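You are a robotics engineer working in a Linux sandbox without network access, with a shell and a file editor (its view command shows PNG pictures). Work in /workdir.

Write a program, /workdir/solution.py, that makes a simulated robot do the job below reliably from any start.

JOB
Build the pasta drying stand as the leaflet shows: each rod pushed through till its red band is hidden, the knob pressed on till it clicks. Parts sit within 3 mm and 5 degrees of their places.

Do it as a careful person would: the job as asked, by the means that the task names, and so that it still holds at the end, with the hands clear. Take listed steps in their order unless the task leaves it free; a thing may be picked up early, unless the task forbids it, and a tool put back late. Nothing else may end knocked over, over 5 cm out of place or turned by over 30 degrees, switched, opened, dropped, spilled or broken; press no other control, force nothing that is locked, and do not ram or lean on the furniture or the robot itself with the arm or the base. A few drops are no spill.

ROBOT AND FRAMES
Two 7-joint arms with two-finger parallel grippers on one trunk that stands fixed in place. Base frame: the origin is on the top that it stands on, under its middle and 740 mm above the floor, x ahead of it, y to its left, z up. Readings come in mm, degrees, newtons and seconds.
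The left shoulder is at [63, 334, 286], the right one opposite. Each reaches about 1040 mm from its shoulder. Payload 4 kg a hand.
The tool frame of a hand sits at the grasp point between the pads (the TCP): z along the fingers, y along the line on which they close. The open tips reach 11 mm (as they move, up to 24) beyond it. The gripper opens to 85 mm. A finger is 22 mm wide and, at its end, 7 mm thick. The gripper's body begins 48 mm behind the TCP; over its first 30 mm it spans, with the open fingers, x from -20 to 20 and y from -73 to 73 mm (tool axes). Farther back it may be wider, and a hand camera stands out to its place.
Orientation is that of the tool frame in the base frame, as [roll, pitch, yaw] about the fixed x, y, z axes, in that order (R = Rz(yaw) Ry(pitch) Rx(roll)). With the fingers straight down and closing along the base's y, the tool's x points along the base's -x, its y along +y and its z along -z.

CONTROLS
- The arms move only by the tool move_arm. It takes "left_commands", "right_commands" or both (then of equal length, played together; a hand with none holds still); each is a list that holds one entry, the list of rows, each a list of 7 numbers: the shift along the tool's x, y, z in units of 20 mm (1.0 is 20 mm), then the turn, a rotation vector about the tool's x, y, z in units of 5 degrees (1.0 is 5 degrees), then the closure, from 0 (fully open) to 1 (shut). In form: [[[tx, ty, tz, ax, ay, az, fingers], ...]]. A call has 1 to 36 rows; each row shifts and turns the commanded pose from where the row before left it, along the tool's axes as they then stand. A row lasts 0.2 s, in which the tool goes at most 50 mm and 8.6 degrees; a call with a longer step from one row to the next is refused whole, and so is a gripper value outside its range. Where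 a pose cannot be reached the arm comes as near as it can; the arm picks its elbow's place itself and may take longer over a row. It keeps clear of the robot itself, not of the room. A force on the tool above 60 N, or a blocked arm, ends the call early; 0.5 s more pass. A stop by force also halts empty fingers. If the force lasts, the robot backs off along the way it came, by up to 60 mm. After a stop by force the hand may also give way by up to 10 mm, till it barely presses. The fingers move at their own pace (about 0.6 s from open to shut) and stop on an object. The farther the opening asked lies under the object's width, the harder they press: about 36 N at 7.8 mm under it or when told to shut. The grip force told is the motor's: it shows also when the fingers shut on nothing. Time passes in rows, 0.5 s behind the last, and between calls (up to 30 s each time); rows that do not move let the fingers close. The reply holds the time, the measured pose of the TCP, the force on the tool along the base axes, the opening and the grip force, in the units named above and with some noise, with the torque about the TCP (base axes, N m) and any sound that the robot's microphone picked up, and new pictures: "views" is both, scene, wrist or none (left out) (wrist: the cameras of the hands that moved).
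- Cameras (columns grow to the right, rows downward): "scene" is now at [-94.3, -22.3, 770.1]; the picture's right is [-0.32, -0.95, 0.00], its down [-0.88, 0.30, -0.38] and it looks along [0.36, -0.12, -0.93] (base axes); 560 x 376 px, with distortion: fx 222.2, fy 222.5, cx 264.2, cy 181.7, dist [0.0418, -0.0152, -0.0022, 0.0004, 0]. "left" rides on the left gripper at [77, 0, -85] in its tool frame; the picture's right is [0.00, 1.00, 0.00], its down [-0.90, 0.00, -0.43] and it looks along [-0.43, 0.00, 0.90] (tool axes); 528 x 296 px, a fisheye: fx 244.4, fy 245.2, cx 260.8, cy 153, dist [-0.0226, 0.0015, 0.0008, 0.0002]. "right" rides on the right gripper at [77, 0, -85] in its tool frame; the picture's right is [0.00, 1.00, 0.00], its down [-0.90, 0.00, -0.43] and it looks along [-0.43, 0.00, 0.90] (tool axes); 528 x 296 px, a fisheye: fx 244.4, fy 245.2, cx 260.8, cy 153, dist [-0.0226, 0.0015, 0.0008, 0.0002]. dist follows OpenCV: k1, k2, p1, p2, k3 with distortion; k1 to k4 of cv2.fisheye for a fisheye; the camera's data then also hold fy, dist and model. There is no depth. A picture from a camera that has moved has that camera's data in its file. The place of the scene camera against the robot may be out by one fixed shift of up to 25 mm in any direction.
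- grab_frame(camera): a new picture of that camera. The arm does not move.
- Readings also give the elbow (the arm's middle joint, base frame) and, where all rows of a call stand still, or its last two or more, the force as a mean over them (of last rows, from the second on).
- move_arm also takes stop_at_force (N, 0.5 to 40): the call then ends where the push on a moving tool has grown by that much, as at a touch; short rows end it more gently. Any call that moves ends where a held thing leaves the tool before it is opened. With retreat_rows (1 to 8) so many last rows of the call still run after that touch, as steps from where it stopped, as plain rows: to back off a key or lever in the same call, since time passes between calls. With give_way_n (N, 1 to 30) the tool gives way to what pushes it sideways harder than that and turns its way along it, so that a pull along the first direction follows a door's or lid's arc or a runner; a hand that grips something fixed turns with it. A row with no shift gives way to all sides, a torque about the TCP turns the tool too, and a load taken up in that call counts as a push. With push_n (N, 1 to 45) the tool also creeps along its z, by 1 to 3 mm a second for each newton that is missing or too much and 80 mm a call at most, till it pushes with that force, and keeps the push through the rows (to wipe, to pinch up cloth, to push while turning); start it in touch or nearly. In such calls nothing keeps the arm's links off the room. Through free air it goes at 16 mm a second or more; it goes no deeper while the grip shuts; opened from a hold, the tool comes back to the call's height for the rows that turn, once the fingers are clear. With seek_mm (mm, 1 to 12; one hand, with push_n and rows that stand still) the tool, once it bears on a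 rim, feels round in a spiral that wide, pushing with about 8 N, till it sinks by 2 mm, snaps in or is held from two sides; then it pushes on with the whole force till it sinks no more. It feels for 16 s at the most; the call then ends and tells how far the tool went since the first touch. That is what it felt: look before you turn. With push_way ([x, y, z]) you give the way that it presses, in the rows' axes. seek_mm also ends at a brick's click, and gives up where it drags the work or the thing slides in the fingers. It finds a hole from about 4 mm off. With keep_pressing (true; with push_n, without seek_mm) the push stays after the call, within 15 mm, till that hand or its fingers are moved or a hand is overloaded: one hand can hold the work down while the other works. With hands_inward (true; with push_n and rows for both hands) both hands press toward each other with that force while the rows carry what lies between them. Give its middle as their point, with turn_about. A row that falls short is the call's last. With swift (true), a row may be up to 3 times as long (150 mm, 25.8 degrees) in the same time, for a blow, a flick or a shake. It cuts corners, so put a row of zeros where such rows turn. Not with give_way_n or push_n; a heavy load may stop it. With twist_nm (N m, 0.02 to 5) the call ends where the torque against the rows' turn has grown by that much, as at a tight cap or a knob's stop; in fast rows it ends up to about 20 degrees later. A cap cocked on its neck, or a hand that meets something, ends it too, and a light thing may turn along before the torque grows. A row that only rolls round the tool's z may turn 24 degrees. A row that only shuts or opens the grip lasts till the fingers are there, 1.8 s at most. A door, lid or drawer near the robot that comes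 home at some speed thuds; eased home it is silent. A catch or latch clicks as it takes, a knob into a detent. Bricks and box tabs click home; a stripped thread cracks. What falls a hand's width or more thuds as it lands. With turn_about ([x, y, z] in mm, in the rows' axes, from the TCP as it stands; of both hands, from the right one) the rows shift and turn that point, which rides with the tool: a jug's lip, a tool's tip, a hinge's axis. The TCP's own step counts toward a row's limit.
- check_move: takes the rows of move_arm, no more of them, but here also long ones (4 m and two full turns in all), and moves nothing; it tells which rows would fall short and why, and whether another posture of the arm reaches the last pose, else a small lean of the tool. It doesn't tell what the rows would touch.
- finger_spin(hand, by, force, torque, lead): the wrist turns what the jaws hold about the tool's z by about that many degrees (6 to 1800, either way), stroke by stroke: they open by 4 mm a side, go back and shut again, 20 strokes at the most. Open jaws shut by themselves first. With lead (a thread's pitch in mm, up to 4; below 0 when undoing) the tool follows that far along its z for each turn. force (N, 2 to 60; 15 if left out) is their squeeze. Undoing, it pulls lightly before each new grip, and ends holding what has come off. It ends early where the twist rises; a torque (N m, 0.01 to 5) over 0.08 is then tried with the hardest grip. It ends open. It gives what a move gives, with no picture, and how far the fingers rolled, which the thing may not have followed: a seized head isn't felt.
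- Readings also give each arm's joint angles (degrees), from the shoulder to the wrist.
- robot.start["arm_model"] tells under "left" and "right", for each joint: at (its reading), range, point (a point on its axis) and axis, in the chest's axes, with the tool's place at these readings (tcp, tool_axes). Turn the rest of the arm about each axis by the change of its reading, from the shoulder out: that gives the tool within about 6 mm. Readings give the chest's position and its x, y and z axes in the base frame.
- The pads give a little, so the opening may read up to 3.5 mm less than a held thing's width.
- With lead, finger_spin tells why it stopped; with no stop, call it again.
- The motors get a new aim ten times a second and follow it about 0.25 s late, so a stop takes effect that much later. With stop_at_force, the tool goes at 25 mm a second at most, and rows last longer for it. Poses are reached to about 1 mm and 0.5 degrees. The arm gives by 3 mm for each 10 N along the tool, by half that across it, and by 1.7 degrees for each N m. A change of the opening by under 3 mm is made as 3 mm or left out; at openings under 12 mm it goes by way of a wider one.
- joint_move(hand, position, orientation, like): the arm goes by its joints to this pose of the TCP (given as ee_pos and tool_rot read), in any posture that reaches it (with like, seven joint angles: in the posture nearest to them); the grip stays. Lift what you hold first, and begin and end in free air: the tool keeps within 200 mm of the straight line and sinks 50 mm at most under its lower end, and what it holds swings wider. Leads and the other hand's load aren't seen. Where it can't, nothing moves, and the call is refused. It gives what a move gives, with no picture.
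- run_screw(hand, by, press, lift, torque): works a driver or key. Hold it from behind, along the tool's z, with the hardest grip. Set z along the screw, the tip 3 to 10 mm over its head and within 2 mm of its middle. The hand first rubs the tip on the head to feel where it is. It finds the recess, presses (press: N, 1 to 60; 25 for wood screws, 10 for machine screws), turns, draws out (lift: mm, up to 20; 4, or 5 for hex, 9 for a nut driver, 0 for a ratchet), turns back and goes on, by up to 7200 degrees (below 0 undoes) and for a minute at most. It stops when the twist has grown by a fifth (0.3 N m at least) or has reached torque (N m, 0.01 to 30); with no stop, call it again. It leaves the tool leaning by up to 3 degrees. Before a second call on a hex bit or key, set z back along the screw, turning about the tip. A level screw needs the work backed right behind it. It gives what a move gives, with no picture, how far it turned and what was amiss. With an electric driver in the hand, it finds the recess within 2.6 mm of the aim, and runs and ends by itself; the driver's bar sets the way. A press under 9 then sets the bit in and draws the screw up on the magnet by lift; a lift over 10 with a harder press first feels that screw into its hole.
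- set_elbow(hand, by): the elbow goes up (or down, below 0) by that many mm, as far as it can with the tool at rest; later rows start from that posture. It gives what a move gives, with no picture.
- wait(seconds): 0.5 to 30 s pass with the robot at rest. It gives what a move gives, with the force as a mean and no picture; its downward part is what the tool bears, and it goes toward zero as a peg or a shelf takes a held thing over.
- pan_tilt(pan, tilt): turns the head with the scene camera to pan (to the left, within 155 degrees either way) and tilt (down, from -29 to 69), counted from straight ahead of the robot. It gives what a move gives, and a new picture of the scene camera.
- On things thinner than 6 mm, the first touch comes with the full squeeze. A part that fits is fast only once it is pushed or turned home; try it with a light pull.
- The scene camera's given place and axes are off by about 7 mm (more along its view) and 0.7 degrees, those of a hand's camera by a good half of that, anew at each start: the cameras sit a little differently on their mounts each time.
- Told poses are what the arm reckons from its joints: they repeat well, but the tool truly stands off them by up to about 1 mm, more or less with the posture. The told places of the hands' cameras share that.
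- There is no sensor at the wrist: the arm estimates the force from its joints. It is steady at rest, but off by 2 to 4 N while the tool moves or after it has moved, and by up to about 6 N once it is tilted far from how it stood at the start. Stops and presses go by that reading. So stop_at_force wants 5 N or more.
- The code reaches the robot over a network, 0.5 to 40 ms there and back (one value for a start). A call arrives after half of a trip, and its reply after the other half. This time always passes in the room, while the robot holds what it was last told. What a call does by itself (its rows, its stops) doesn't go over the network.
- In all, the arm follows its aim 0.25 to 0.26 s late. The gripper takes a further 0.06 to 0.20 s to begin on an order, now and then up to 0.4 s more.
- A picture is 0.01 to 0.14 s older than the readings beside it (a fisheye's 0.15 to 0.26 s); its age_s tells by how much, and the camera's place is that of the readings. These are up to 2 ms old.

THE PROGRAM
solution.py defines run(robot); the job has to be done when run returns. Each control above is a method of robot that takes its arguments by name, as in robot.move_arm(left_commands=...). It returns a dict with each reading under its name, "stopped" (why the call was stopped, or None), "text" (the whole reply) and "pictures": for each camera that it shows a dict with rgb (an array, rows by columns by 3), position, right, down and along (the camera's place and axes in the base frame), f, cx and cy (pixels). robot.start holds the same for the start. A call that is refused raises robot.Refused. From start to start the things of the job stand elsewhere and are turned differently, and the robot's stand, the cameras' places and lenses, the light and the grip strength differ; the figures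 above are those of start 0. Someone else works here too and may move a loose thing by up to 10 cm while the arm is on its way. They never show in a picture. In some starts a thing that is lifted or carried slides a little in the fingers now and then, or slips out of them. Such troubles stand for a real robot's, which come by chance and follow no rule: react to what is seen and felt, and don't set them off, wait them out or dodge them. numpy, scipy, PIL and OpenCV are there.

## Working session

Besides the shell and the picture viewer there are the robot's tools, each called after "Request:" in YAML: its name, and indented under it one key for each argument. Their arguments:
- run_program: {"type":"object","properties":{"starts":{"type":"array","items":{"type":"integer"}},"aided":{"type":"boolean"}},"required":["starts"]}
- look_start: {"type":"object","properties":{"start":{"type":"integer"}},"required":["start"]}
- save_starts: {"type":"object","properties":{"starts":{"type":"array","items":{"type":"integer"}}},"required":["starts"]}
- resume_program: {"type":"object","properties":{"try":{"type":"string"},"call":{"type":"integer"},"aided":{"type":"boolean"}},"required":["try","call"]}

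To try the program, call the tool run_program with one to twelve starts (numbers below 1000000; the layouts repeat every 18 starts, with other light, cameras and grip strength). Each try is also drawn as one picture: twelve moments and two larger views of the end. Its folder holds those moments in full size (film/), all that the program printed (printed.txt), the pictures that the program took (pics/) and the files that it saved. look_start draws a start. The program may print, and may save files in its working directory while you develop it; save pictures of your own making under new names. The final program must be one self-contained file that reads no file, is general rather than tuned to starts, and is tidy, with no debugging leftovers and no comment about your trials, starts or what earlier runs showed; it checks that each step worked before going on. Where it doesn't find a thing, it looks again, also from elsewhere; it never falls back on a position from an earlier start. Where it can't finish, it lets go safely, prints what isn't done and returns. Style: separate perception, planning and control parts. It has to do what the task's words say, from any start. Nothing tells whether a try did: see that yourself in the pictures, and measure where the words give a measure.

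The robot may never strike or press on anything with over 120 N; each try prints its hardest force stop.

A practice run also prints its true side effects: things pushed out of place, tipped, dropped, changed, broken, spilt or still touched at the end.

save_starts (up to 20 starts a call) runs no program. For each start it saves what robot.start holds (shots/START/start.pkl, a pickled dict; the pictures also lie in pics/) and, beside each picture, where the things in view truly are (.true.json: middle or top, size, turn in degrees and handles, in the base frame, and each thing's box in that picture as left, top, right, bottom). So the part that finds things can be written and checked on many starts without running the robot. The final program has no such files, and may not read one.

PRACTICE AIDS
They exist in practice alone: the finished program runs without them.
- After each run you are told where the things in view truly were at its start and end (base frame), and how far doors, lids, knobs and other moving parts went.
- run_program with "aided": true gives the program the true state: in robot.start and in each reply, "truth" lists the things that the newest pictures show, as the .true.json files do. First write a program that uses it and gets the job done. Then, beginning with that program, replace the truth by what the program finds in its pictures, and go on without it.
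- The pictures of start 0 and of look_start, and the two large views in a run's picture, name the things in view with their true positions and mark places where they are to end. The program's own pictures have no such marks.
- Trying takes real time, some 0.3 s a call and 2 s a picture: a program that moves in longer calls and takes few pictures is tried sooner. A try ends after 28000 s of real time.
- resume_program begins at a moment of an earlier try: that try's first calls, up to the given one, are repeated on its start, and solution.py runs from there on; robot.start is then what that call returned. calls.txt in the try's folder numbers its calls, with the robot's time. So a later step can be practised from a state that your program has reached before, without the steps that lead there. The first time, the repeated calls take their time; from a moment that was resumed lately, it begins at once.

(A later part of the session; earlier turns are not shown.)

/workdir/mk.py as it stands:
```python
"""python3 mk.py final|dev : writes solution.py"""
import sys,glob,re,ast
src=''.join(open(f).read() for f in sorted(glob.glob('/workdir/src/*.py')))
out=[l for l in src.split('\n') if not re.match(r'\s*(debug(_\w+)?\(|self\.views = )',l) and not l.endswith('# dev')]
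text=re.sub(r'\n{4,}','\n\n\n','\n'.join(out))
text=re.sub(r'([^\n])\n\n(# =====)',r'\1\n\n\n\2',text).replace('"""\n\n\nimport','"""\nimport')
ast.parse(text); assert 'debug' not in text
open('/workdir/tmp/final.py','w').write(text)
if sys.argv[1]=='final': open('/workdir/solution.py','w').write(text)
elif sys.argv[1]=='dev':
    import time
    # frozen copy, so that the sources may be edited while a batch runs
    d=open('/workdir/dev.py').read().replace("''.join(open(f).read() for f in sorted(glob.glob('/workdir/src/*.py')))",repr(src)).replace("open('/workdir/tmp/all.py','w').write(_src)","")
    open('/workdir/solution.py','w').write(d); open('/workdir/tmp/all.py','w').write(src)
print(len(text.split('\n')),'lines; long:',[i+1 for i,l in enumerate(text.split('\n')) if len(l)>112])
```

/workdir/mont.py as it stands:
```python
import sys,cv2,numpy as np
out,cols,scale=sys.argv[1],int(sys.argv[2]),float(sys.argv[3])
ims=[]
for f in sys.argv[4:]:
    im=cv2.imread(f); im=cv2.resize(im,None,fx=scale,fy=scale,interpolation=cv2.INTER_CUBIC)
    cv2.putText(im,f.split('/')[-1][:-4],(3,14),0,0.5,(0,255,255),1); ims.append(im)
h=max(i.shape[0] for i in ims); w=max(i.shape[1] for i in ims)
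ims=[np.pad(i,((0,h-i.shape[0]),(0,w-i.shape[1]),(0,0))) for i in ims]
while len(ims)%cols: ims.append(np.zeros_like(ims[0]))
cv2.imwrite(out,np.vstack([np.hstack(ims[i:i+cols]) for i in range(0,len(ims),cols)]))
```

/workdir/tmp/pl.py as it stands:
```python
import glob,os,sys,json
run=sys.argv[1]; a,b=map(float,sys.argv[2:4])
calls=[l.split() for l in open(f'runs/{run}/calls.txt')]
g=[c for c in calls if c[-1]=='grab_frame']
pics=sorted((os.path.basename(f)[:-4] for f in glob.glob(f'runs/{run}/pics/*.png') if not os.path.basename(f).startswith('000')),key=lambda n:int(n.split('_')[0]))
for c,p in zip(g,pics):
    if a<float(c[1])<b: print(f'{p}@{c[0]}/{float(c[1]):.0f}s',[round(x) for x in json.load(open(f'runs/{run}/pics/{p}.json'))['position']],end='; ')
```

```bash
cd /workdir && export OMP_NUM_THREADS=1; (python3 fake.py 0 1 2 3 4 5 6 7 8 > tmp/a.txt 2>&1 & python3 fake.py 9 10 11 12 13 14 15 16 17 > tmp/b.txt 2>&1; wait); cat tmp/a.txt tmp/b.txt | grep -E "LAYOUT|At step|Not done|built|time|Trace|Error" | paste -sd' ' | sed 's/LAYOUT/\nLAYOUT/g' | cut -c1-300
```

```text
LAYOUT 0 The stand is built.   time 769 calls 377 pics 156 swings 28 cpu 37 
LAYOUT 1 The stand is built.   time 754 calls 363 pics 158 swings 10 cpu 50 
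LAYOUT 2 The stand is built.   time 711 calls 343 pics 154 swings 3 cpu 47 
LAYOUT 3 The stand is built.   time 668 calls 335 pics 150 swings 9 cpu 40 
LAYOUT 4 The stand is built.   time 709 calls 342 pics 154 swings 5 cpu 71 
LAYOUT 5 The stand is built.   time 697 calls 350 pics 156 swings 1 cpu 55 
LAYOUT 6 The stand is built.   time 721 calls 354 pics 154 swings 17 cpu 44 
LAYOUT 7 The stand is built.   time 712 calls 347 pics 154 swings 6 cpu 43 
LAYOUT 8 The stand is built.   time 724 calls 366 pics 156 swings 17 cpu 34 
LAYOUT 9 The stand is built.   time 741 calls 361 pics 158 swings 10 cpu 48 
LAYOUT 10 The stand is built.   time 779 calls 383 pics 164 swings 10 cpu 71 
LAYOUT 11 The stand is built.   time 667 calls 328 pics 150 swings 3 cpu 44 
LAYOUT 12 The stand is built.   time 709 calls 342 pics 154 swings 4 cpu 39 
LAYOUT 13 The stand is built.   time 668 calls 329 pics 150 swings 2 cpu 28 
LAYOUT 14 The stand is built.   time 747 calls 357 pics 158 swings 9 cpu 45 
LAYOUT 15 The stand is built.   time 720 calls 353 pics 154 swings 14 cpu 37 
LAYOUT 16 The stand is built.   time 731 calls 355 pics 158 swings 5 cpu 43 
LAYOUT 17 The stand is built.   time 755 calls 368 pics 158 swings 17 cpu 43
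```

```bash
cd /workdir && python3 mk.py dev
```

```text
2848 lines; long: []
```

Request:
run_program:
  starts: [373,365,369,374,377,361,363,375,368,364]
  aided: false

```text
start 373: the program ran to its end; ended at 906 s after 522 calls; force stops 0; side effects: none; picture: runs/062_start373/film.png
truly, at the start (base frame, mm): lower foot bar middle [178.0, 75.0, 15.0], turned -73.0 degrees; upper foot bar middle [408.0, 107.0, 15.0], turned -75.0 degrees; drilled post middle [269.0, 412.0, 27.0], turned 90.0 degrees; drying rod middle [275.0, -407.0, 18.0], turned 180.0 degrees; drying rod middle [275.0, -377.0, 18.0], turned 180.0 degrees; drying rod middle [275.0, -348.0, 18.0], turned 180.0 degrees; drying rod middle [225.0, -510.0, 6.0], turned -160.0 degrees; drying rod middle [275.0, -291.0, 18.0], turned 180.0 degrees; drying rod middle [275.0, -262.0, 18.0], turned 180.0 degrees; drying rod middle [275.0, -233.0, 18.0], turned 180.0 degrees; drying rod middle [275.0, -204.0, 18.0], turned 180.0 degrees; drying rod middle [275.0, -138.0, 6.0], turned 4.0 degrees; acorn knob middle [351.0, 479.0, 17.0], turned -51.0 degrees
truly, at the end (base frame, mm): lower foot bar middle [298.0, 25.0, 15.0], turned -50.0 degrees; upper foot bar middle [298.0, 25.0, 15.0], turned -140.0 degrees; drilled post middle [298.0, 25.0, 174.0], turned -52.0 degrees; drying rod middle [297.0, 26.0, 291.0], turned 88.0 degrees; drying rod middle [298.0, 25.0, 271.0], turned 69.0 degrees; drying rod middle [299.0, 25.0, 251.0], turned 49.0 degrees; drying rod middle [299.0, 25.0, 311.0], turned 108.0 degrees; drying rod middle [298.0, 25.0, 231.0], turned 29.0 degrees; drying rod middle [298.0, 26.0, 211.0], turned 9.0 degrees; drying rod middle [298.0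, 26.0, 191.0], turned -11.0 degrees; drying rod middle [298.0, 26.0, 171.0], turned -31.0 degrees; drying rod middle [297.0, 25.0, 151.0], turned 129.0 degrees; acorn knob middle [298.0, 25.0, 353.0], turned 16.0 degrees
At step 2: the fingers met something at the upper foot bar.
The stand is built.

start 365: the program ran to its end; ended at 948 s after 556 calls; force stops 0; side effects: none; picture: runs/062_start365/film.png
truly, at the start (base frame, mm): lower foot bar middle [243.0, -50.0, 15.0], turned -112.0 degrees; upper foot bar middle [275.0, 164.0, 15.0], turned 4.0 degrees; drilled post middle [269.0, 262.0, 27.0], turned 90.0 degrees; drying rod middle [162.0, -658.0, 6.0], turned 22.0 degrees; drying rod middle [275.0, -527.0, 18.0], turned 180.0 degrees; drying rod middle [275.0, -498.0, 18.0], turned 180.0 degrees; drying rod middle [211.0, -468.0, 16.0], turned 0.0 degrees; drying rod middle [275.0, -441.0, 18.0], turned 180.0 degrees; drying rod middle [275.0, -412.0, 18.0], turned 180.0 degrees; drying rod middle [275.0, -383.0, 18.0], turned 180.0 degrees; drying rod middle [275.0, -354.0, 18.0], turned 180.0 degrees; drying rod middle [275.0, -325.0, 18.0], turned 180.0 degrees; acorn knob middle [335.0, -257.0, 17.0], turned -67.0 degrees
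truly, at the end (base frame, mm): lower foot bar middle [304.0, -18.0, 15.0], turned -55.0 degrees; upper foot bar middle [304.0, -18.0, 15.0], turned -145.0 degrees; drilled post middle [304.0, -17.0, 174.0], turned -57.0 degrees; drying rod middle [304.0, -16.0, 311.0], turned -76.0 degrees; drying rod middle [304.0, -17.0, 271.0], turned 64.0 degrees; drying rod middle [306.0, -17.0, 251.0], turned 43.0 degrees; drying rod middle [304.0, -17.0, 291.0], turned -95.0 degrees; drying rod middle [305.0, -16.0, 231.0], turned 23.0 degrees; drying rod middle [306.0, -17.0, 211.0], turned 4.0 degrees; drying rod middle [305.0, -17.0, 191.0], turned -16.0 degrees; drying rod middle [305.0, -17.0, 171.0], turned -36.0 degrees; drying rod middle [305.0, -17.0, 151.0], turned -56.0 degrees; acorn knob middle [304.0, -17.0, 353.0], turned -64.0 degrees
At step 12: the fingers missed the rod.
The stand is built.

start 369: the program ran to its end; ended at 1052 s after 597 calls; force stops 0; side effects: none; picture: runs/062_start369/film.png
truly, at the start (base frame, mm): lower foot bar middle [232.0, 39.0, 15.0], turned -23.0 degrees; upper foot bar middle [314.0, 290.0, 15.0], turned -178.0 degrees; drilled post middle [269.0, 412.0, 27.0], turned 90.0 degrees; drying rod middle [252.0, -533.0, 6.0], turned -159.0 degrees; drying rod middle [184.0, -91.0, 6.0], turned -168.0 degrees; drying rod middle [275.0, -348.0, 18.0], turned 180.0 degrees; drying rod middle [275.0, -319.0, 18.0], turned 180.0 degrees; drying rod middle [275.0, -291.0, 18.0], turned 180.0 degrees; drying rod middle [275.0, -262.0, 18.0], turned 180.0 degrees; drying rod middle [275.0, -233.0, 18.0], turned 180.0 degrees; drying rod middle [275.0, -204.0, 18.0], turned 180.0 degrees; drying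 rod middle [275.0, -175.0, 18.0], turned 180.0 degrees; acorn knob middle [278.0, 203.0, 17.0], turned 99.0 degrees
truly, at the end (base frame, mm): lower foot bar middle [283.0, -6.0, 15.0], turned -52.0 degrees; upper foot bar middle [284.0, -6.0, 15.0], turned 38.0 degrees; drilled post middle [284.0, -6.0, 174.0], turned -54.0 degrees; drying rod middle [284.0, -5.0, 311.0], turned 106.0 degrees; drying rod middle [283.0, -5.0, 191.0], turned -13.0 degrees; drying rod middle [284.0, -5.0, 291.0], turned 87.0 degrees; drying rod middle [284.0, -6.0, 271.0], turned 66.0 degrees; drying rod middle [285.0, -5.0, 251.0], turned 44.0 degrees; drying rod middle [284.0, -5.0, 231.0], turned 27.0 degrees; drying rod middle [283.0, -5.0, 211.0], turned 6.0 degrees; drying rod middle [284.0, -5.0, 171.0], turned -33.0 degrees; drying rod middle [284.0, -5.0, 151.0], turned -53.0 degrees; acorn knob middle [284.0, -6.0, 353.0], turned 72.0 degrees
At step 1: the rod is not where it was.
The stand is built.

start 374: the program ran to its end; ended at 913 s after 557 calls; force stops 0; side effects: none; picture: runs/062_start374/film.png
truly, at the start (base frame, mm): lower foot bar middle [182.0, -241.0, 15.0], turned 107.0 degrees; upper foot bar middle [273.0, 92.0, 15.0], turned 4.0 degrees; drilled post middle [219.0, 162.0, 27.0], turned 90.0 degrees; drying rod middle [108.0, -761.0, 6.0], turned -177.0 degrees; drying rod middle [225.0, -627.0, 18.0], turned 180.0 degrees; drying rod middle [225.0, -598.0, 18.0], turned 180.0 degrees; drying rod middle [225.0, -569.0, 18.0], turned 180.0 degrees; drying rod middle [225.0, -541.0, 18.0], turned 180.0 degrees; drying rod middle [225.0, -512.0, 18.0], turned 180.0 degrees; drying rod middle [338.0, -193.0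, 6.0], turned 106.0 degrees; drying rod middle [225.0, -454.0, 18.0], turned 180.0 degrees; drying rod middle [225.0, -425.0, 18.0], turned 180.0 degrees; acorn knob middle [94.0, -44.0, 17.0], turned -131.0 degrees
truly, at the end (base frame, mm): lower foot bar middle [275.0, -163.0, 15.0], turned 106.0 degrees; upper foot bar middle [275.0, -163.0, 15.0], turned 16.0 degrees; drilled post middle [275.0, -164.0, 174.0], turned -76.0 degrees; drying rod middle [276.0, -162.0, 311.0], turned 84.0 degrees; drying rod middle [275.0, -163.0, 291.0], turned 65.0 degrees; drying rod middle [275.0, -164.0, 271.0], turned 45.0 degrees; drying rod middle [276.0, -164.0, 251.0], turned 25.0 degrees; drying rod middle [276.0, -163.0, 231.0], turned 5.0 degrees; drying rod middle [275.0, -163.0, 211.0], turned -15.0 degrees; drying rod middle [274.0, -164.0, 151.0], turned 105.0 degrees; drying rod middle [275.0, -163.0, 191.0], turned -35.0 degrees; drying rod middle [275.0, -164.0, 171.0], turned -55.0 degrees; acorn knob middle [275.0, -164.0, 353.0], turned -98.0 degrees; brood frame middle [135.0, 711.0, 65.0], turned 90.0 degrees
The stand is built.

start 377: the program ran to its end; ended at 1048 s after 608 calls; force stops 0; side effects: none; picture: runs/062_start377/film.png
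truly, at the start (base frame, mm): lower foot bar middle [187.0, -203.0, 15.0], turned 92.0 degrees; upper foot bar middle [348.0, -45.0, 15.0], turned 80.0 degrees; drilled post middle [219.0, 162.0, 27.0], turned 90.0 degrees; drying rod middle [173.0, -769.0, 6.0], turned 175.0 degrees; drying rod middle [225.0, -627.0, 18.0], turned 180.0 degrees; drying rod middle [225.0, -598.0, 18.0], turned 180.0 degrees; drying rod middle [225.0, -569.0, 18.0], turned 180.0 degrees; drying rod middle [261.0, -220.0, 6.0], turned -90.0 degrees; drying rod middle [225.0, -512.0, 18.0], turned 180.0 degrees; drying rod middle [225.0, -483.0, 18.0], turned 180.0 degrees; drying rod middle [225.0, -454.0, 18.0], turned 180.0 degrees; drying rod middle [225.0, -425.0, 18.0], turned 180.0 degrees; acorn knob middle [100.0, -220.0, 17.0], turned -52.0 degrees
truly, at the end (base frame, mm): lower foot bar middle [235.0, -24.0, 15.0], turned 133.0 degrees; upper foot bar middle [236.0, -24.0, 15.0], turned -137.0 degrees; drilled post middle [236.0, -24.0, 174.0], turned -49.0 degrees; drying rod middle [235.0, -24.0, 311.0], turned -69.0 degrees; drying rod middle [236.0, -23.0, 291.0], turned 92.0 degrees; drying rod middle [236.0, -25.0, 271.0], turned 71.0 degrees; drying rod middle [236.0, -24.0, 251.0], turned 51.0 degrees; drying rod middle [235.0, -24.0, 151.0], turned -49.0 degrees; drying rod middle [236.0, -24.0, 231.0], turned 31.0 degrees; drying rod middle [236.0, -24.0, 211.0], turned 12.0 degrees; drying rod middle [236.0, -24.0, 191.0], turned -9.0 degrees; drying rod middle [236.0, -24.0, 171.0], turned -29.0 degrees; acorn knob middle [236.0, -24.0, 353.0], turned 1.0 degrees; brood frame middle [135.0, 711.0, 65.0], turned 90.0 degrees
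At step 1: the upper foot bar is not where it was.
At step 12: the right arm was stopped on its way (stopped in row 18 (right hand): the held thing left the tool; the commanded pose is now the measured one).
LOST rod [ 373.8 -377.2  361.9]
The stand is built.

start 361: the program ran to its end; ended at 967 s after 557 calls; force stops 0; side effects: none; picture: runs/062_start361/film.png
truly, at the start (base frame, mm): lower foot bar middle [312.0, 63.0, 15.0], turned -90.0 degrees; upper foot bar middle [142.0, 489.0, 15.0], turned 4.0 degrees; drilled post middle [269.0, 412.0, 27.0], turned 90.0 degrees; drying rod middle [275.0, -407.0, 18.0], turned 180.0 degrees; drying rod middle [275.0, -377.0, 18.0], turned 180.0 degrees; drying rod middle [275.0, -348.0, 18.0], turned 180.0 degrees; drying rod middle [315.0, -486.0, 6.0], turned 169.0 degrees; drying rod middle [275.0, -291.0, 18.0], turned 180.0 degrees; drying rod middle [275.0, -262.0, 18.0], turned 180.0 degrees; drying rod middle [275.0, -233.0, 18.0], turned 180.0 degrees; drying rod middle [152.0, -97.0, 6.0], turned -180.0 degrees; drying rod middle [403.0, 17.0, 6.0], turned -105.0 degrees; acorn knob middle [228.0, 153.0, 17.0], turned 142.0 degrees
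truly, at the end (base frame, mm): lower foot bar middle [242.0, 7.0, 15.0], turned -43.0 degrees; upper foot bar middle [242.0, 7.0, 15.0], turned -133.0 degrees; drilled post middle [242.0, 7.0, 174.0], turned -45.0 degrees; drying rod middle [241.0, 8.0, 291.0], turned 95.0 degrees; drying rod middle [242.0, 7.0, 271.0], turned 75.0 degrees; drying rod middle [242.0, 7.0, 251.0], turned 55.0 degrees; drying rod middle [241.0, 7.0, 311.0], turned 115.0 degrees; drying rod middle [243.0, 8.0, 231.0], turned 36.0 degrees; drying rod middle [242.0, 7.0, 211.0], turned 16.0 degrees; drying rod middle [242.0, 7.0, 191.0], turned -5.0 degrees; drying rod middle [242.0, 8.0, 171.0], turned -25.0 degrees; drying rod middle [242.0, 8.0, 151.0], turned -45.0 degrees; acorn knob middle [242.0, 7.0, 353.0], turned -28.0 degrees
At step 1: the fingers met something at the rod.
The stand is built.

start 363: the program ran to its end; ended at 966 s after 596 calls; force stops 0; side effects: none; picture: runs/062_start363/film.png
truly, at the start (base frame, mm): lower foot bar middle [222.0, -181.0, 15.0], turned -70.0 degrees; upper foot bar middle [270.0, 72.0, 15.0], turned -7.0 degrees; drilled post middle [319.0, 162.0, 27.0], turned 90.0 degrees; drying rod middle [325.0, -657.0, 18.0], turned 180.0 degrees; drying rod middle [325.0, -627.0, 18.0], turned 180.0 degrees; drying rod middle [325.0, -598.0, 18.0], turned 180.0 degrees; drying rod middle [325.0, -569.0, 18.0], turned 180.0 degrees; drying rod middle [325.0, -541.0, 18.0], turned 180.0 degrees; drying rod middle [325.0, -512.0, 18.0], turned 180.0 degrees; drying rod middle [325.0, -483.0, 18.0], turned 180.0 degrees; drying rod middle [325.0, -454.0, 18.0], turned 180.0 degrees; drying rod middle [325.0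, -425.0, 18.0], turned 180.0 degrees; acorn knob middle [367.0, -294.0, 17.0], turned -21.0 degrees
truly, at the end (base frame, mm): lower foot bar middle [239.0, -58.0, 15.0], turned -54.0 degrees; upper foot bar middle [239.0, -58.0, 15.0], turned 36.0 degrees; drilled post middle [239.0, -58.0, 174.0], turned -56.0 degrees; drying rod middle [238.0, -58.0, 311.0], turned 104.0 degrees; drying rod middle [239.0, -58.0, 291.0], turned 86.0 degrees; drying rod middle [239.0, -59.0, 271.0], turned 65.0 degrees; drying rod middle [240.0, -59.0, 251.0], turned 44.0 degrees; drying rod middle [240.0, -57.0, 231.0], turned 24.0 degrees; drying rod middle [240.0, -58.0, 211.0], turned 4.0 degrees; drying rod middle [240.0, -59.0, 191.0], turned -15.0 degrees; drying rod middle [240.0, -59.0, 171.0], turned -35.0 degrees; drying rod middle [240.0, -59.0, 151.0], turned -56.0 degrees; acorn knob middle [239.0, -58.0, 353.0], turned -59.0 degrees; brood frame middle [235.0, 711.0, 65.0], turned 90.0 degrees
At step 12: the rod does not go into its hole.
The stand is built.

start 375: the program ran to its end; ended at 907 s after 545 calls; force stops 0; side effects: none; picture: runs/062_start375/film.png
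truly, at the start (base frame, mm): lower foot bar middle [308.0, -295.0, 15.0], turned -4.0 degrees; upper foot bar middle [256.0, 36.0, 15.0], turned 142.0 degrees; drilled post middle [269.0, 212.0, 27.0], turned 90.0 degrees; drying rod middle [275.0, -607.0, 18.0], turned 180.0 degrees; drying rod middle [275.0, -577.0, 18.0], turned 180.0 degrees; drying rod middle [275.0, -548.0, 18.0], turned 180.0 degrees; drying rod middle [209.0, -699.0, 6.0], turned -5.0 degrees; drying rod middle [275.0, -491.0, 18.0], turned 180.0 degrees; drying rod middle [275.0, -462.0, 18.0], turned 180.0 degrees; drying rod middle [275.0, -433.0, 18.0], turned 180.0 degrees; drying rod middle [275.0, -404.0, 18.0], turned 180.0 degrees; drying rod middle [275.0, -375.0, 18.0], turned 180.0 degrees; acorn knob middle [328.0, -134.0, 17.0], turned 28.0 degrees
truly, at the end (base frame, mm): lower foot bar middle [307.0, -154.0, 15.0], turned -71.0 degrees; upper foot bar middle [307.0, -154.0, 15.0], turned -161.0 degrees; drilled post middle [307.0, -154.0, 174.0], turned -73.0 degrees; drying rod middle [307.0, -154.0, 291.0], turned 67.0 degrees; drying rod middle [308.0, -155.0, 271.0], turned 47.0 degrees; drying rod middle [308.0, -154.0, 251.0], turned 28.0 degrees; drying rod middle [308.0, -154.0, 311.0], turned -93.0 degrees; drying rod middle [307.0, -154.0, 231.0], turned 8.0 degrees; drying rod middle [307.0, -154.0, 211.0], turned -13.0 degrees; drying rod middle [307.0, -154.0, 191.0], turned -33.0 degrees; drying rod middle [308.0, -154.0, 171.0], turned -52.0 degrees; drying rod middle [308.0, -154.0, 151.0], turned -72.0 degrees; acorn knob middle [307.0, -154.0, 353.0], turned 18.0 degrees
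The stand is built.

start 368: the program ran to its end; ended at 1161 s after 689 calls; force stops 0; side effects: none; picture: runs/062_start368/film.png
truly, at the start (base frame, mm): lower foot bar middle [165.0, -232.0, 15.0], turned -1.0 degrees; upper foot bar middle [236.0, -2.0, 15.0], turned 134.0 degrees; drilled post middle [269.0, 162.0, 27.0], turned 90.0 degrees; drying rod middle [275.0, -657.0, 18.0], turned 180.0 degrees; drying rod middle [275.0, -627.0, 18.0], turned 180.0 degrees; drying rod middle [260.0, -754.0, 6.0], turned -153.0 degrees; drying rod middle [275.0, -569.0, 18.0], turned 180.0 degrees; drying rod middle [275.0, -541.0, 18.0], turned 180.0 degrees; drying rod middle [275.0, -512.0, 18.0], turned 180.0 degrees; drying rod middle [275.0, -483.0, 18.0], turned 180.0 degrees; drying rod middle [275.0, -454.0, 18.0], turned 180.0 degrees; drying rod middle [293.0, -356.0, 6.0], turned 3.0 degrees; acorn knob middle [360.0, -150.0, 17.0], turned 90.0 degrees
truly, at the end (base frame, mm): lower foot bar middle [326.0, -174.0, 15.0], turned 99.0 degrees; upper foot bar middle [326.0, -174.0, 15.0], turned 9.0 degrees; drilled post middle [326.0, -174.0, 174.0], turned -79.0 degrees; drying rod middle [326.0, -173.0, 291.0], turned 61.0 degrees; drying rod middle [326.0, -175.0, 271.0], turned 41.0 degrees; drying rod middle [326.0, -173.0, 311.0], turned 82.0 degrees; drying rod middle [327.0, -174.0, 251.0], turned 21.0 degrees; drying rod middle [327.0, -173.0, 211.0], turned -19.0 degrees; drying rod middle [326.0, -173.0, 231.0], turned 1.0 degrees; drying rod middle [328.0, -174.0, 191.0], turned -39.0 degrees; drying rod middle [327.0, -173.0, 171.0], turned -59.0 degrees; drying rod middle [326.0, -175.0, 151.0],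 turned 101.0 degrees; acorn knob middle [326.0, -174.0, 353.0], turned 77.0 degrees
At step 2: the fingers met something at the upper foot bar.
At step 7: the rod did not come along.
LOST rod [ 402.7 -512.2   99.3]
At step 12: the rod did not come along.
LOST rod [ 157.  -807.5   88.5]
The stand is built.

start 364: the program ran to its end; ended at 909 s after 531 calls; force stops 0; side effects: none; picture: runs/062_start364/film.png
truly, at the start (base frame, mm): lower foot bar middle [180.0, -237.0, 15.0], turned 88.0 degrees; upper foot bar middle [194.0, 30.0, 15.0], turned 16.0 degrees; drilled post middle [219.0, 162.0, 27.0], turned 90.0 degrees; drying rod middle [225.0, -657.0, 18.0], turned 180.0 degrees; drying rod middle [222.0, -761.0, 6.0], turned 167.0 degrees; drying rod middle [225.0, -598.0, 18.0], turned 180.0 degrees; drying rod middle [225.0, -569.0, 18.0], turned 180.0 degrees; drying rod middle [225.0, -541.0, 18.0], turned 180.0 degrees; drying rod middle [225.0, -512.0, 18.0], turned 180.0 degrees; drying rod middle [225.0, -483.0, 18.0], turned 180.0 degrees; drying rod middle [324.0, -206.0, 6.0], turned 116.0 degrees; drying rod middle [225.0, -425.0, 18.0], turned 180.0 degrees; acorn knob middle [10.0, -168.0, 17.0], turned 30.0 degrees
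truly, at the end (base frame, mm): lower foot bar middle [270.0, -65.0, 15.0], turned 121.0 degrees; upper foot bar middle [270.0, -65.0, 15.0], turned -149.0 degrees; drilled post middle [270.0, -65.0, 174.0], turned -60.0 degrees; drying rod middle [270.0, -64.0, 271.0], turned 60.0 degrees; drying rod middle [270.0, -65.0, 291.0], turned 81.0 degrees; drying rod middle [270.0, -65.0, 251.0], turned 40.0 degrees; drying rod middle [271.0, -65.0, 231.0], turned 20.0 degrees; drying rod middle [270.0, -65.0, 211.0], turned 0.0 degrees; drying rod middle [270.0, -65.0, 191.0], turned -20.0 degrees; drying rod middle [270.0, -65.0, 171.0], turned -40.0 degrees; drying rod middle [269.0, -64.0, 311.0], turned 100.0 degrees; drying rod middle [270.0, -65.0, 151.0], turned -60.0 degrees; acorn knob middle [270.0, -65.0, 353.0], turned 15.0 degrees; brood frame middle [135.0, 711.0, 65.0], turned 90.0 degrees
The stand is built.
```

```bash
cd /workdir && cp tmp/final_v9.py solution.py
```

```text
(no output)
```

```bash
cd /workdir && cmp solution.py tmp/final_v9.py && echo "solution = v9"; diff -rq src src_v9; n=$(grep -n "does not go into" runs/062_start363/log.txt | head -1 | cut -d: -f1); sed -n "$((n-26)),$((n+3))p" runs/062_start363/log.txt | cut -c1-200
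```

```text
solution = v9
Files src/f_plan.py and src_v9/f_plan.py differ
Files src/h_job.py and src_v9/h_job.py differ
  settle 0.98
  settle -0.63
  settle -0.19
 sliver 1.93
 band 1.42
== step 11 done at 707.7 cpu 87
steady -25.09 [235.52 -63.49 337.93] 148.78 -0.72
 post [0.36 3.05 0.05] [-0.08 -0.02 -1.36] 46/59 14/14
 post [-0.56  2.05  0.65] [-0.2   0.03  1.82] 41/55 14/14
take rod right [ 327. -657.   18.] 34.26 36 725.6
check rod [-0.92 -0.12  0.02] 69/70 7/7 10/10
  lengthwise rod 0.0 36.17 36.17
 hold [-0.55  0.46 -0.5  -0.14  1.61 -0.34] 26/30 7/7 11.5 1.4
  lengthwise rod -3.0 25.2 25.2
 hold [ 2.01 -0.04 -4.22 -0.03 -3.65  0.23] 12/23 7/7 11.5 1.16
pivot 9.75 23.16
 rod [ 1.5   0.2   0.02  0.37 -0.48  0.77] 31/91 4/7 0/10 | 50/70 14/14
  lengthwise rod 0.0 31.31 31.31
 hold [ 0.54 -0.53 -0.77  0.35 -0.34  0.56] 13/27 7/7 11.5 1.12
pivot -0.75 18.96
 rod [-1.45 -0.4   2.05  0.23 -1.97  0.55] 33/66 12/14 0/10 | 45/67 14/14
 rod [-0.7   0.12  1.97  0.01 -2.13  0.11] 52/137 10/14 0/20 | 86/122 28/28
  lengthwise rod -39.0 34.2 30.95
 hold [ 2.11 -0.58 -3.7   0.05 -3.53  0.28] 6/20 7/7 11.5 1.01
pivot 18.75 18.81
 rod [ 2.1   1.77 -1.51  1.53  2.16  1.21] 20/125 2/7 0/20 | 62/75 2/6 14/14
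At step 12: the rod does not go into its hole.
== TROUBLE 1 at 748.0
  stop right stopped in row 11 (right hand): the force on the tool changed by as much as was asked; the commanded pose now lies on the row's line, as far along as the tool got 11.73 0.14 [-0.9  0.2 -0
  stop right stopped in row 3 (right hand): the force on the tool changed by as much as was asked; the commanded pose now lies on the row's line, as far along as the tool got 11.63 0.3 [-0.9  0.7 -0.6
```

```bash
cd /workdir && for s in 373 368 361; do echo "== $s"; n=$(grep -n "met something" runs/062_start$s/log.txt | head -1 | cut -d: -f1); sed -n "$((n>6?n-6:1)),$((n+3))p" runs/062_start$s/log.txt | cut -c1-230; done
```

```text
== 373
check lower foot bar [ 0.18  0.33 -0.  ] 86/86 27/28
== step 1 done at 86.2 cpu 51
take upper foot bar left [410. 107.  15.] 0.0 74 86.2
check upper foot bar [-0.58  1.56 -0.  ] 76/92 25/28
  stop left stopped in row 11 (left hand): the force on the tool changed by as much as was asked; the commanded pose now lies on the row's line, as far along as the tool got 20.28 0.32 [-0.7  0.5  0.7] 74.4 93.8
  stop left stopped in row 3 (left hand): the force on the tool changed by as much as was asked; the commanded pose now lies on the row's line, as far along as the tool got 19.88 0.53 [-1.5 -0.2  2.4] 74.4 94.9
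At step 2: the fingers met something at the upper foot bar.
== TROUBLE 1 at 96.0
  swing left [-25.   2.   0. 118. -19.  78. 121.] None
found [('lower', 299, 19, 15, 0.9), ('upper', 422, 190, 15, 0.89), ('post', 270, 413, 25, 0.92), ('rod', 226, -512, 6, 0.97), ('rod', 275, -292, 17, 0.96), ('rod', 275, -349, 17, 0.96), ('rod', 275, -378, 17, 0.96), ('rod', 276, -
== 368
check lower foot bar [ 0.07  1.37 -0.  ] 72/86 28/28
== step 1 done at 100.5 cpu 52
take upper foot bar left [237.  -2.  15.] 0.0 74 100.5
check upper foot bar [-0.15 -0.18 -0.  ] 74/90 23/28
  stop left stopped in row 11 (left hand): the force on the tool changed by as much as was asked; the commanded pose now lies on the row's line, as far along as the tool got 19.51 0.4 [-2.3  1.   2.6] 74.5 110.5
  stop left stopped in row 3 (left hand): the force on the tool changed by as much as was asked; the commanded pose now lies on the row's line, as far along as the tool got 19.28 0.35 [2.2 0.5 3.8] 74.5 111.6
At step 2: the fingers met something at the upper foot bar.
== TROUBLE 1 at 112.7
  swing left [ 38.  20. -10. 107.  -1.  66.  50.] None
  swing left [ 27.  18.  -2.  92. -13.  95. 129.] None
== 361
site [240.   6.   0.]
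aside rod [ 204. -522.    6.]
take rod right [152. -98.   7.] 1.43 36 25.2
check rod [ 0.71  2.69 -0.21] 52/52 7/7 10/10
  stop right stopped in row 6 (right hand): the force on the tool changed by as much as was asked; the commanded pose now lies on the row's line, as far along as the tool got 3.57 0.23 [-0.4  4.2  0.5] 36.4 64.9
  stop right stopped in row 1 (right hand): the force on the tool changed by as much as was asked; the commanded pose now lies on the row's line, as far along as the tool got 3.55 0.28 [ 0.3  2.5 -2.4] 36.4 65.9
At step 1: the fingers met something at the rod.
== TROUBLE 1 at 67.0
  swing right [ 44.  17.  16. 119.  -0.  52.  45.] None
  swing right [ 20.  19.  23. 103.   4.  73. -35.] None
```

```bash
cd /workdir && python3 tmp/pl.py 062_start363 734 749; echo; grep -h "^ rod " runs/062_start*/log.txt | awk '{for(i=1;i<=NF;i++) if($i ~ /^[0-9]+\/[0-9]+$/){split($i,a,"/"); printf "%.2f\n", a[1]/a[2]; break}}' | sort -n | awk '{v[NR]=$1} END{print NR, "new:", v[1], v[2],v[3],v[4],v[5],v[6],v[8], v[int(NR*0.03)], v[int(NR*0.1)], v[int(NR*0.5)]}'; for r in 056 057 061; do ls runs/${r}_start*/log.txt >/dev/null 2>&1 && grep -h "^ rod " runs/${r}_start*/log.txt | awk '{for(i=1;i<=NF;i++) if($i ~ /^[0-9]+\/[0-9]+$/){split($i,a,"/"); printf "%.2f\n", a[1]/a[2]; break}}' | sort -n | awk -v r=$r '{v[NR]=$1} END{print NR, r, v[1], v[2],v[3],v[4],v[5],v[6],v[8], v[int(NR*0.03)], v[int(NR*0.1)], v[int(NR*0.5)]}'; done; cat ov.py | head -30
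```

```text
511_right@466/738s [532, -658, 186]; 513_right@468/742s [362, -468, 451]; 514_left@469/743s [139, 3, 346]; 516_right@471/744s [366, -471, 442]; 517_left@472/744s [139, 3, 346]; 519_left@474/746s [139, 3, 346]; 521_right@476/748s [367, -466, 452]; 522_left@477/748s [139, 3, 346]; 
373 new: 0.16 0.34 0.34 0.35 0.38 0.38 0.45 0.55 0.66 0.81
112 061 0.26 0.61 0.61 0.63 0.64 0.64 0.67 0.61 0.69 0.82
exec(open('/workdir/dev.py').read())
def overlay(fit,out,scale=3,crop=None,cols=2):
    ims=[]
    for vi,v in enumerate(fit.views):
        im=cv2.resize(np.uint8(v.rgb[...,::-1]*(0.55+0.45*v.clear[...,None])),None,fx=scale,fy=scale,interpolation=cv2.INTER_CUBIC)
        for m in fit.matches:
            if m.view is not v or not len(m.points): continue
            p=copy.copy(m.part)
            L=fit.base_in_camera(v,m.part)@m.part.pose
            px=v.pixels(apply(L,m.points)); miss=((px-m.edges)*m.normals).sum(1)+fit.change[fit.slots[v]][6]
            for q,f,e in zip(px,m.found,miss):
                c=(0,255,0) if f and abs(e)<0.5 else (0,255,255) if f and abs(e)<0.9 else (0,0,255) if f else (255,0,255)
                cv2.circle(im,tuple(np.int32(((q+0.5)*scale-0.5)*16)),20,c,-1,cv2.LINE_AA,4)
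        if crop is not None:
            c=crop[vi] if isinstance(crop,list) else crop
            im=im[c[1]*scale:c[3]*scale,c[0]*scale:c[2]*scale]
        ims.append(im)
    h=max(i.shape[0] for i in ims); w=max(i.shape[1] for i in ims)
    ims=[np.pad(i,((0,h-i.shape[0]),(0,w-i.shape[1]),(0,0))) for i in ims]
    cols=min(cols,len(ims))
    while len(ims)%cols: ims.append(np.zeros_like(ims[0]))
    cv2.imwrite(out,np.vstack([np.hstack(ims[i:i+cols]) for i in range(0,len(ims),cols)]))
def d6(T): return np.r_[T[:3,3],rotation_vector(T[:3,:3])].round(2)
def refresh(views):
    for v in views: v.table,v.wood,v.warm,v.brown,v.red=v.materials()
    return views
```

```bash
cd /workdir && cat src/c2_fit.py
```

```text
# =============================================================================
# Perception: fitting outlines
# =============================================================================

# How far a pose may be from its first guess, as shifts (mm) and turns (degrees).
FLAT = np.array([10, 10, 0.1, 0.05, 0.05, 6])
LYING = np.array([10, 10, 4, 2.5, 2.5, 6])
ROLLING = np.array([10, 10, 4, 20, 20, 8])
SEATED = np.array([3, 3, 0.3, 0.4, 0.4, 1.5])
GRIPPED = np.array([4, 0.7, 4, 0.7, 4, 0.7])            # tool axes
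ARM_ERROR = np.array([0.5, 0.5, 0.5, 0.1, 0.1, 0.1])

# For each kind of edge, the mix of red, green and blue that drops on the way out.
EDGE_MIX = np.array([[0.8, 0.2, 0], [0.8, 0.2, 0], [0.6, 0.4, 0], [0, 1, 0], [1.6, -1.6, 0]])
CONTRAST = np.array([[0.25, 0.25, 0.25], [1.2, -1.2, 0], [0.4, 0.4, -0.8]]).T     # of any edge


def nudge(change, pivot=np.zeros(3)):
    """The small motion with this shift and this turn about the pivot."""
    return shifted(turned(np.eye(4), change[3:6], pivot), change[:3])


def hidden(points, capsules):
    """Which points a camera at the origin cannot see behind these capsules."""
    result = np.zeros(len(points), bool)
    for capsule in capsules:
        start, run, radius = capsule[:3], capsule[3:6] - capsule[:3], capsule[6]
        rays = unit(points)
        across = run - (rays @ run)[:, None] * rays
        share = np.clip(-(across @ start) / ((across * across).sum(1) + 1e-9), 0, 1)
        nearest = start + share[:, None] * run
        depth = (nearest * rays).sum(1)
        gap = np.linalg.norm(nearest - depth[:, None] * rays, axis=1)
        entry = depth - np.sqrt(np.maximum(radius ** 2 - gap ** 2, 0))
        result |= (gap < radius + 0.5) & (depth > 0) & (entry < np.linalg.norm(points, axis=1) - 3)
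    return result


class Match:
    """A part's outline in one view, and the edges found near it."""

    def __init__(self, view, part, local_pose, reach, blinds):
        """The part's pose and the capsules that may hide it are in the camera's frame."""
        self.view, self.part = view, part
        rows = part.outline(inverse(local_pose)[:3, 3])
        local = apply(local_pose, rows[:, :3])
        pixels = view.pixels(local)
        shown = view.sample(view.depth, pixels, cv2.INTER_NEAREST) > np.linalg.norm(local, axis=1)
        shown &= ~hidden(local, blinds)
        rows, local, pixels = rows[shown], local[shown], pixels[shown]
        self.points, self.kinds = rows[:, :3], rows[:, 9].astype(int)
        along = unit(view.pixels(local + 0.1 * rows[:, 3:6] @ local_pose[:3, :3].T) - pixels)
        outward = view.pixels(local + 0.1 * rows[:, 6:9] @ local_pose[:3, :3].T) - pixels
        normals = along[:, ::-1] * [1, -1]
        self.normals = normals * np.sign((normals * outward).sum(1))[:, None]
        self.edges, self.found = pixels, np.zeros(len(rows), bool)
        if len(rows):
            self.search(pixels, along, np.linalg.norm(local, axis=1), reach)

    def search(self, pixels, along, distances, reach):
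        """Looks across the outline for edges, up to reach mm to either side."""
        view, step = self.view, 0.4
        radii = np.clip(reach * view.focal[0] / distances, 1.8, 22)
        count = int(radii.max() / step) + 6
        offsets = np.arange(-count, count + 1) * step
        lines = pixels[:, None] + offsets[:, None] * self.normals[:, None]
        colours = sum(view.sample(view.rgb, lines + k * along[:, None]) for k in (-0.8, 0, 0.8)) / 3
        slopes = -ndimage.gaussian_filter1d(colours, 0.55 / step, axis=1, order=1) / step
        drop = np.einsum("nsc,nc->ns", slopes, EDGE_MIX[self.kinds])

        def inside(image):
            return np.roll(view.sample(image, lines), 5, axis=1)

        def outside(image):
            return np.roll(view.sample(image, lines), -5, axis=1)

        kinds, wood, table = self.kinds[:, None], view.wood, outside(view.table)
        if self.part.lifted:
            kinds, wood = np.where(kinds == BROWN, RIM, kinds), view.warm
            drop = np.where(kinds <= TIP, np.linalg.norm(slopes @ CONTRAST, axis=-1), drop)
        rim = inside(wood) * np.maximum(1 - (0.6 if self.part.lifted else 0.85) * outside(wood), table)
        fitting = (outside(view.depth) > distances[:, None]) * np.choose(kinds, [
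            rim, rim, inside(wood) * (1 - 0.5 * table), inside(wood) * outside(view.red), inside(view.brown)])
        peaks = (drop >= np.roll(drop, 1, axis=1)) & (drop > np.roll(drop, -1, axis=1))
        scores = (peaks * (np.abs(offsets) <= radii[:, None]) * fitting * np.minimum(drop, 45)
                  / (1 + (offsets / radii[:, None]) ** 2))
        rows, best = np.arange(len(pixels)), scores.argmax(1).clip(1, 2 * count - 1)
        before, top, after = (drop[rows, best + k] for k in (-1, 0, 1))
        fine = np.clip(0.5 * (before - after) / np.minimum(before - 2 * top + after, -1e-6), -1, 1)
        self.edges = pixels + (offsets[best] + step * fine)[:, None] * self.normals
        self.found = scores[rows, best] > 4.5

    def misses(self, local_pose):
        """How many pixels each sample lies outside its edge, its place, and the gradient there."""
        local = apply(local_pose, self.points)
        reach = [(self.view.pixels(local + shift) * self.normals).sum(1)
                 for shift in (0, 0.01 * X, 0.01 * Y, 0.01 * Z)]
        gradient = (np.array(reach[1:]) - reach[0]).T / 0.01
        return reach[0] - (self.edges * self.normals).sum(1), local, gradient


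class Fit:
    """Moves parts until their outlines lie on the edges in some views.

    slack tells for each part how uncertain its pose is.  The arm's error in each view and
    the cameras' mounts are estimated along with them.  With calibrate above 0 the mounts are
    kept, and later fits take their variance to be so many times what was found here.
    among are the parts that may hide others.
    """

    def __init__(self, slack, views, reach=6.0, calibrate=0, among=()):
        self.parts, self.views = list(slack), list(views)
        self.cameras = list(dict.fromkeys(view.camera for view in self.views))
        blocks = [np.diag(np.asarray(slack[part], float) ** -2) for part in self.parts]
        blocks += [np.diag(np.r_[ARM_ERROR, 0.2] ** -2) for _ in self.views]
        blocks += [camera.certainty for camera in self.cameras]
        ends = np.cumsum([len(block) for block in blocks])
        self.slots = {owner: slice(end - len(block), end) for owner, end, block
                      in zip(self.parts + self.views + self.cameras, ends, blocks)}
        self.prior = linalg.block_diag(*blocks)
        self.change = np.zeros(ends[-1])
        for radius in np.geomspace(reach, 0.6, 4 if reach < 8 else 7):
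            self.matches = [Match(view, part, self.local_pose(view, part), radius,
                                  self.blinds(view, [other for other in among if other is not part]))
                            for view, part in itertools.product(self.views, self.parts)]
            self.settle(radius)
        self.support = {part: self.agreement(part) for part in self.parts}
        self.covariance = np.linalg.inv(self.information)
        for part in self.parts:
            part.pose = self.moved(part)
        if calibrate:
            for camera in self.cameras:
                slot = self.slots[camera]
                camera.mount = camera.mount @ nudge(self.change[slot])
                camera.certainty = np.linalg.inv(calibrate * self.covariance[slot, slot])

    def pivot(self, part):
        return np.zeros(3) if part.carrier else part.centre

    def moved(self, part):
        return nudge(self.change[self.slots[part]], self.pivot(part)) @ part.pose

    def base_in_camera(self, view, part):
        """The frame that the part's pose is given in, as the camera sees it."""
        camera = view.pose @ nudge(self.change[self.slots[view.camera]])
        if part.carrier != view.camera.side:
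            camera = camera @ nudge(self.change[self.slots[view]])
        return inverse(camera) @ view.tools[part.carrier] if part.carrier else inverse(camera)

    def local_pose(self, view, part):
        return self.base_in_camera(view, part) @ self.moved(part)

    def blinds(self, view, parts):
        """The capsules of these parts in a camera's frame."""
        return [capsule for part in parts for capsule in part.capsules_at(
            self.local_pose(view, part) if part in self.slots else self.base_in_camera(view, part) @ part.pose)]

    def linearise(self, match):
        """The misses of a match's edges and their derivatives."""
        view, part = match.view, match.part
        misses, local, gradient = (a[match.found] for a in match.misses(self.local_pose(view, part)))
        base = self.base_in_camera(view, part)
        lever = local - apply(base, self.pivot(part) + self.change[self.slots[part]][:3])
        by_camera = -np.hstack([gradient, np.radians(np.cross(local, gradient))])
        J = np.zeros((len(misses), len(self.change)))
        J[:, self.slots[part]] = np.hstack([gradient @ base[:3, :3],
                                            np.radians(np.cross(lever, gradient)) @ base[:3, :3]])
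        J[:, self.slots[view.camera]] = by_camera
        J[:, self.slots[view]] = np.column_stack([by_camera * (part.carrier != view.camera.side),
                                                  np.ones(len(misses))])
        return misses + self.change[self.slots[view]][6], J

    def settle(self, radius):
        misses, J = (np.concatenate(a) for a in zip(*map(self.linearise, self.matches)))
        step = np.zeros(len(self.change))
        for scale in np.geomspace(1 + 1.5 * radius, 0.25 + 0.3 * radius, 8):
            weights = 4 / (1 + ((misses + J @ step) / scale) ** 2) ** 1.5
            self.information = J.T @ (J * weights[:, None]) + self.prior
            step = -np.linalg.solve(self.information,
                                    J.T @ (weights * misses) + self.prior @ self.change)
        self.change += step

    def agreement(self, part):
        """For each kind of edge, how many samples are in view and how many lie on an edge."""
        counts = np.zeros((len(KINDS), 2))
        for match in self.matches:
            if match.part is part:
                good = np.abs(self.linearise(match)[0]) < 0.9
                counts[:, 0] += np.bincount(match.kinds, minlength=len(KINDS))
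                counts[:, 1] += np.bincount(match.kinds[match.found][good], minlength=len(KINDS))
        return counts

    def share(self, part, *kinds):
        """The share of a part's visible outline that lies on edges; low if little is visible."""
        shown, good = self.support[part][list(kinds) or slice(None)].sum(0)
        return good / (shown + 3)


def try_pivots(part, views, angles):
    """Turns a carried part about the line on which the fingers close, to where it fits best."""
    def score(guess):
        local = [inverse(view.pose) @ view.tools[part.carrier] @ guess for view in views]
        return sum(Match(view, part, place, 2.0, ()).found.sum() for view, place in zip(views, local))

    guesses = [turned(part.pose, angle * Y, 10 * Z) for angle in angles]
    scores = ndimage.gaussian_filter1d(np.array([score(guess) for guess in guesses], float), 0.7)
    best = np.argmax(scores * (1 - 0.008 * np.abs(angles)))
    part.pose = guesses[best]
    debug("pivot", angles[best], scores[best])


def lengthwise_shift(part, views, among=()):
    """How far a long part lies along its axis from its pose, if that is clearly beyond a fit's reach."""
    shifts = np.arange(-105, 106, 3.0)
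    scores = np.zeros(len(shifts))
    for view in views:
        base = inverse(view.pose) @ view.tools[part.carrier] if part.carrier else inverse(view.pose)
        blinds = [capsule for other in among if other is not part
                  for capsule in other.capsules_at(base @ other.pose)]
        for i, shift in enumerate(shifts):
            match = Match(view, part, base @ part.pose @ pose(shift * part.axis), 2.5, blinds)
            scores[i] += np.where(match.kinds == RIM, 1, 3) @ np.where(match.found, 1, -0.7)
    scores = ndimage.gaussian_filter1d(scores, 0.6)
    debug("  lengthwise", part.name, shifts[scores.argmax()], scores.max(), scores[np.abs(shifts) < 5].max())
    return shifts[scores.argmax()] if scores.max() > scores[np.abs(shifts) < 5].max() + 20 else 0.0


def band_showing(view, seat, outward):
    """How long the red is on the half of a rod that points outward from its seat, or None if unseen.

    The post is round, so a sliver of about Rod.SLIVER shows from the side when the rod is centred.
    """
    step = 0.25
    reaches = np.arange(12, 75, step)
    front = unit(view.eye - seat - outward * ((view.eye - seat) @ outward))
    lengths = []
    for roll in (-24, -12, 0, 12, 24):
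        surface = Rod.RADIUS * rotation(roll * outward) @ front
        local = apply(inverse(view.pose), seat + surface + reaches[:, None] * outward)
        pixels = view.pixels(local)
        shown = view.sample(view.depth, pixels, cv2.INTER_NEAREST) > np.linalg.norm(local, axis=1)
        red, green, _ = view.sample(view.rgb, pixels).T
        yellowness = green / (red + 1)
        wood = np.percentile(yellowness, 65)
        if shown[reaches < 40].all() and 0.4 < wood < 1.02 and np.median(red) > 25:
            paint = ramp(yellowness, 0.93 * wood, 0.55 * wood) * shown
            patches, _ = ndimage.label(paint > 0)
            amounts = np.bincount(patches, paint)[patches[reaches < 24]]
            lengths.append(step * amounts.max())
    return float(np.median(lengths)) if len(lengths) > 2 else None


def rod_offsets(rods):
    """How far each rod of the stand sits along its z from the line where they all cross."""
    centres = np.array([rod.centre for rod in rods])
    along = np.array([unit(rod.pose[:3, 2] * [1, 1, 0]) for rod in rods])
    across = np.cross(Z, along)
    crossing = np.linalg.lstsq(across, (across * centres).sum(1), rcond=1e-3)[0]
    return ((centres - crossing) * along).sum(1)
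```

```bash
cd /workdir && p=runs/062_start363/pics; python3 mont.py tmp/m.png 2 1.25 $p/511_right.png $p/513_right.png $p/514_left.png $p/517_left.png $p/519_left.png $p/522_left.png; grep -n "^ rod " runs/062_start*/log.txt | awk '{for(i=1;i<=NF;i++) if($i ~ /^[0-9]+\/[0-9]+$/){split($i,a,"/"); if(a[1]/a[2]<0.58) print; break}}' | cut -c1-170
```

```text
runs/062_start361/log.txt:98: rod [-0.86  0.11  1.17 -0.02 -0.17 -0.06] 50/88 14/14 5/10 | 65/89 32/45
runs/062_start363/log.txt:241: rod [ 1.5   0.2   0.02  0.37 -0.48  0.77] 31/91 4/7 0/10 | 50/70 14/14
runs/062_start363/log.txt:245: rod [-1.45 -0.4   2.05  0.23 -1.97  0.55] 33/66 12/14 0/10 | 45/67 14/14
runs/062_start363/log.txt:246: rod [-0.7   0.12  1.97  0.01 -2.13  0.11] 52/137 10/14 0/20 | 86/122 28/28
runs/062_start363/log.txt:250: rod [ 2.1   1.77 -1.51  1.53  2.16  1.21] 20/125 2/7 0/20 | 62/75 2/6 14/14
runs/062_start365/log.txt:167: rod [ 0.55  0.48 -1.23 -0.09  0.44  0.52] 54/97 7/7 8/10 | 38/60 1/3 36/42
runs/062_start368/log.txt:203: rod [ 0.42 -0.43  0.27  0.08 -0.07  0.11] 49/88 13/15 10/10 | 34/56 0/1 27/42
runs/062_start368/log.txt:222: rod [ 1.16 -0.75  1.33  0.03 -0.44 -0.05] 37/110 14/23 0/16 | 60/76 38/42
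runs/062_start368/log.txt:227: rod [-2.18 -0.43  5.27 -1.01 -1.7  -0.36] 41/108 10/19 0/13 | 94/112 10/30 64/70
runs/062_start368/log.txt:234: rod [ 0.7   0.11  0.54  0.26 -0.25  0.07] 173/315 24/28 23/40 | 185/232 9/30 120/142
runs/062_start368/log.txt:235: rod [ 0.57 -0.05 -2.42  0.21  0.51  0.04] 57/113 9/15 10/20 | 113/142 7/30 46/56
runs/062_start368/log.txt:255: rod [ 1.07  0.23 -0.03 -0.05  0.19  0.53] 51/89 14/14 10/10 | 37/52 0/1 14/14
runs/062_start368/log.txt:294: rod [-0.26 -0.9   1.19  0.24 -0.28  0.35] 42/94 7/7 6/10 | 37/54 14/14
runs/062_start368/log.txt:295: rod [-0.06 -0.14  0.74  0.03 -2.11 -0.08] 69/165 7/7 15/20 | 67/98 28/28
runs/062_start374/log.txt:237: rod [ 0.38 -0.35 -0.98  0.39  1.32 -0.37] 24/68 9/9 0/10 | 33/49 14/14
```

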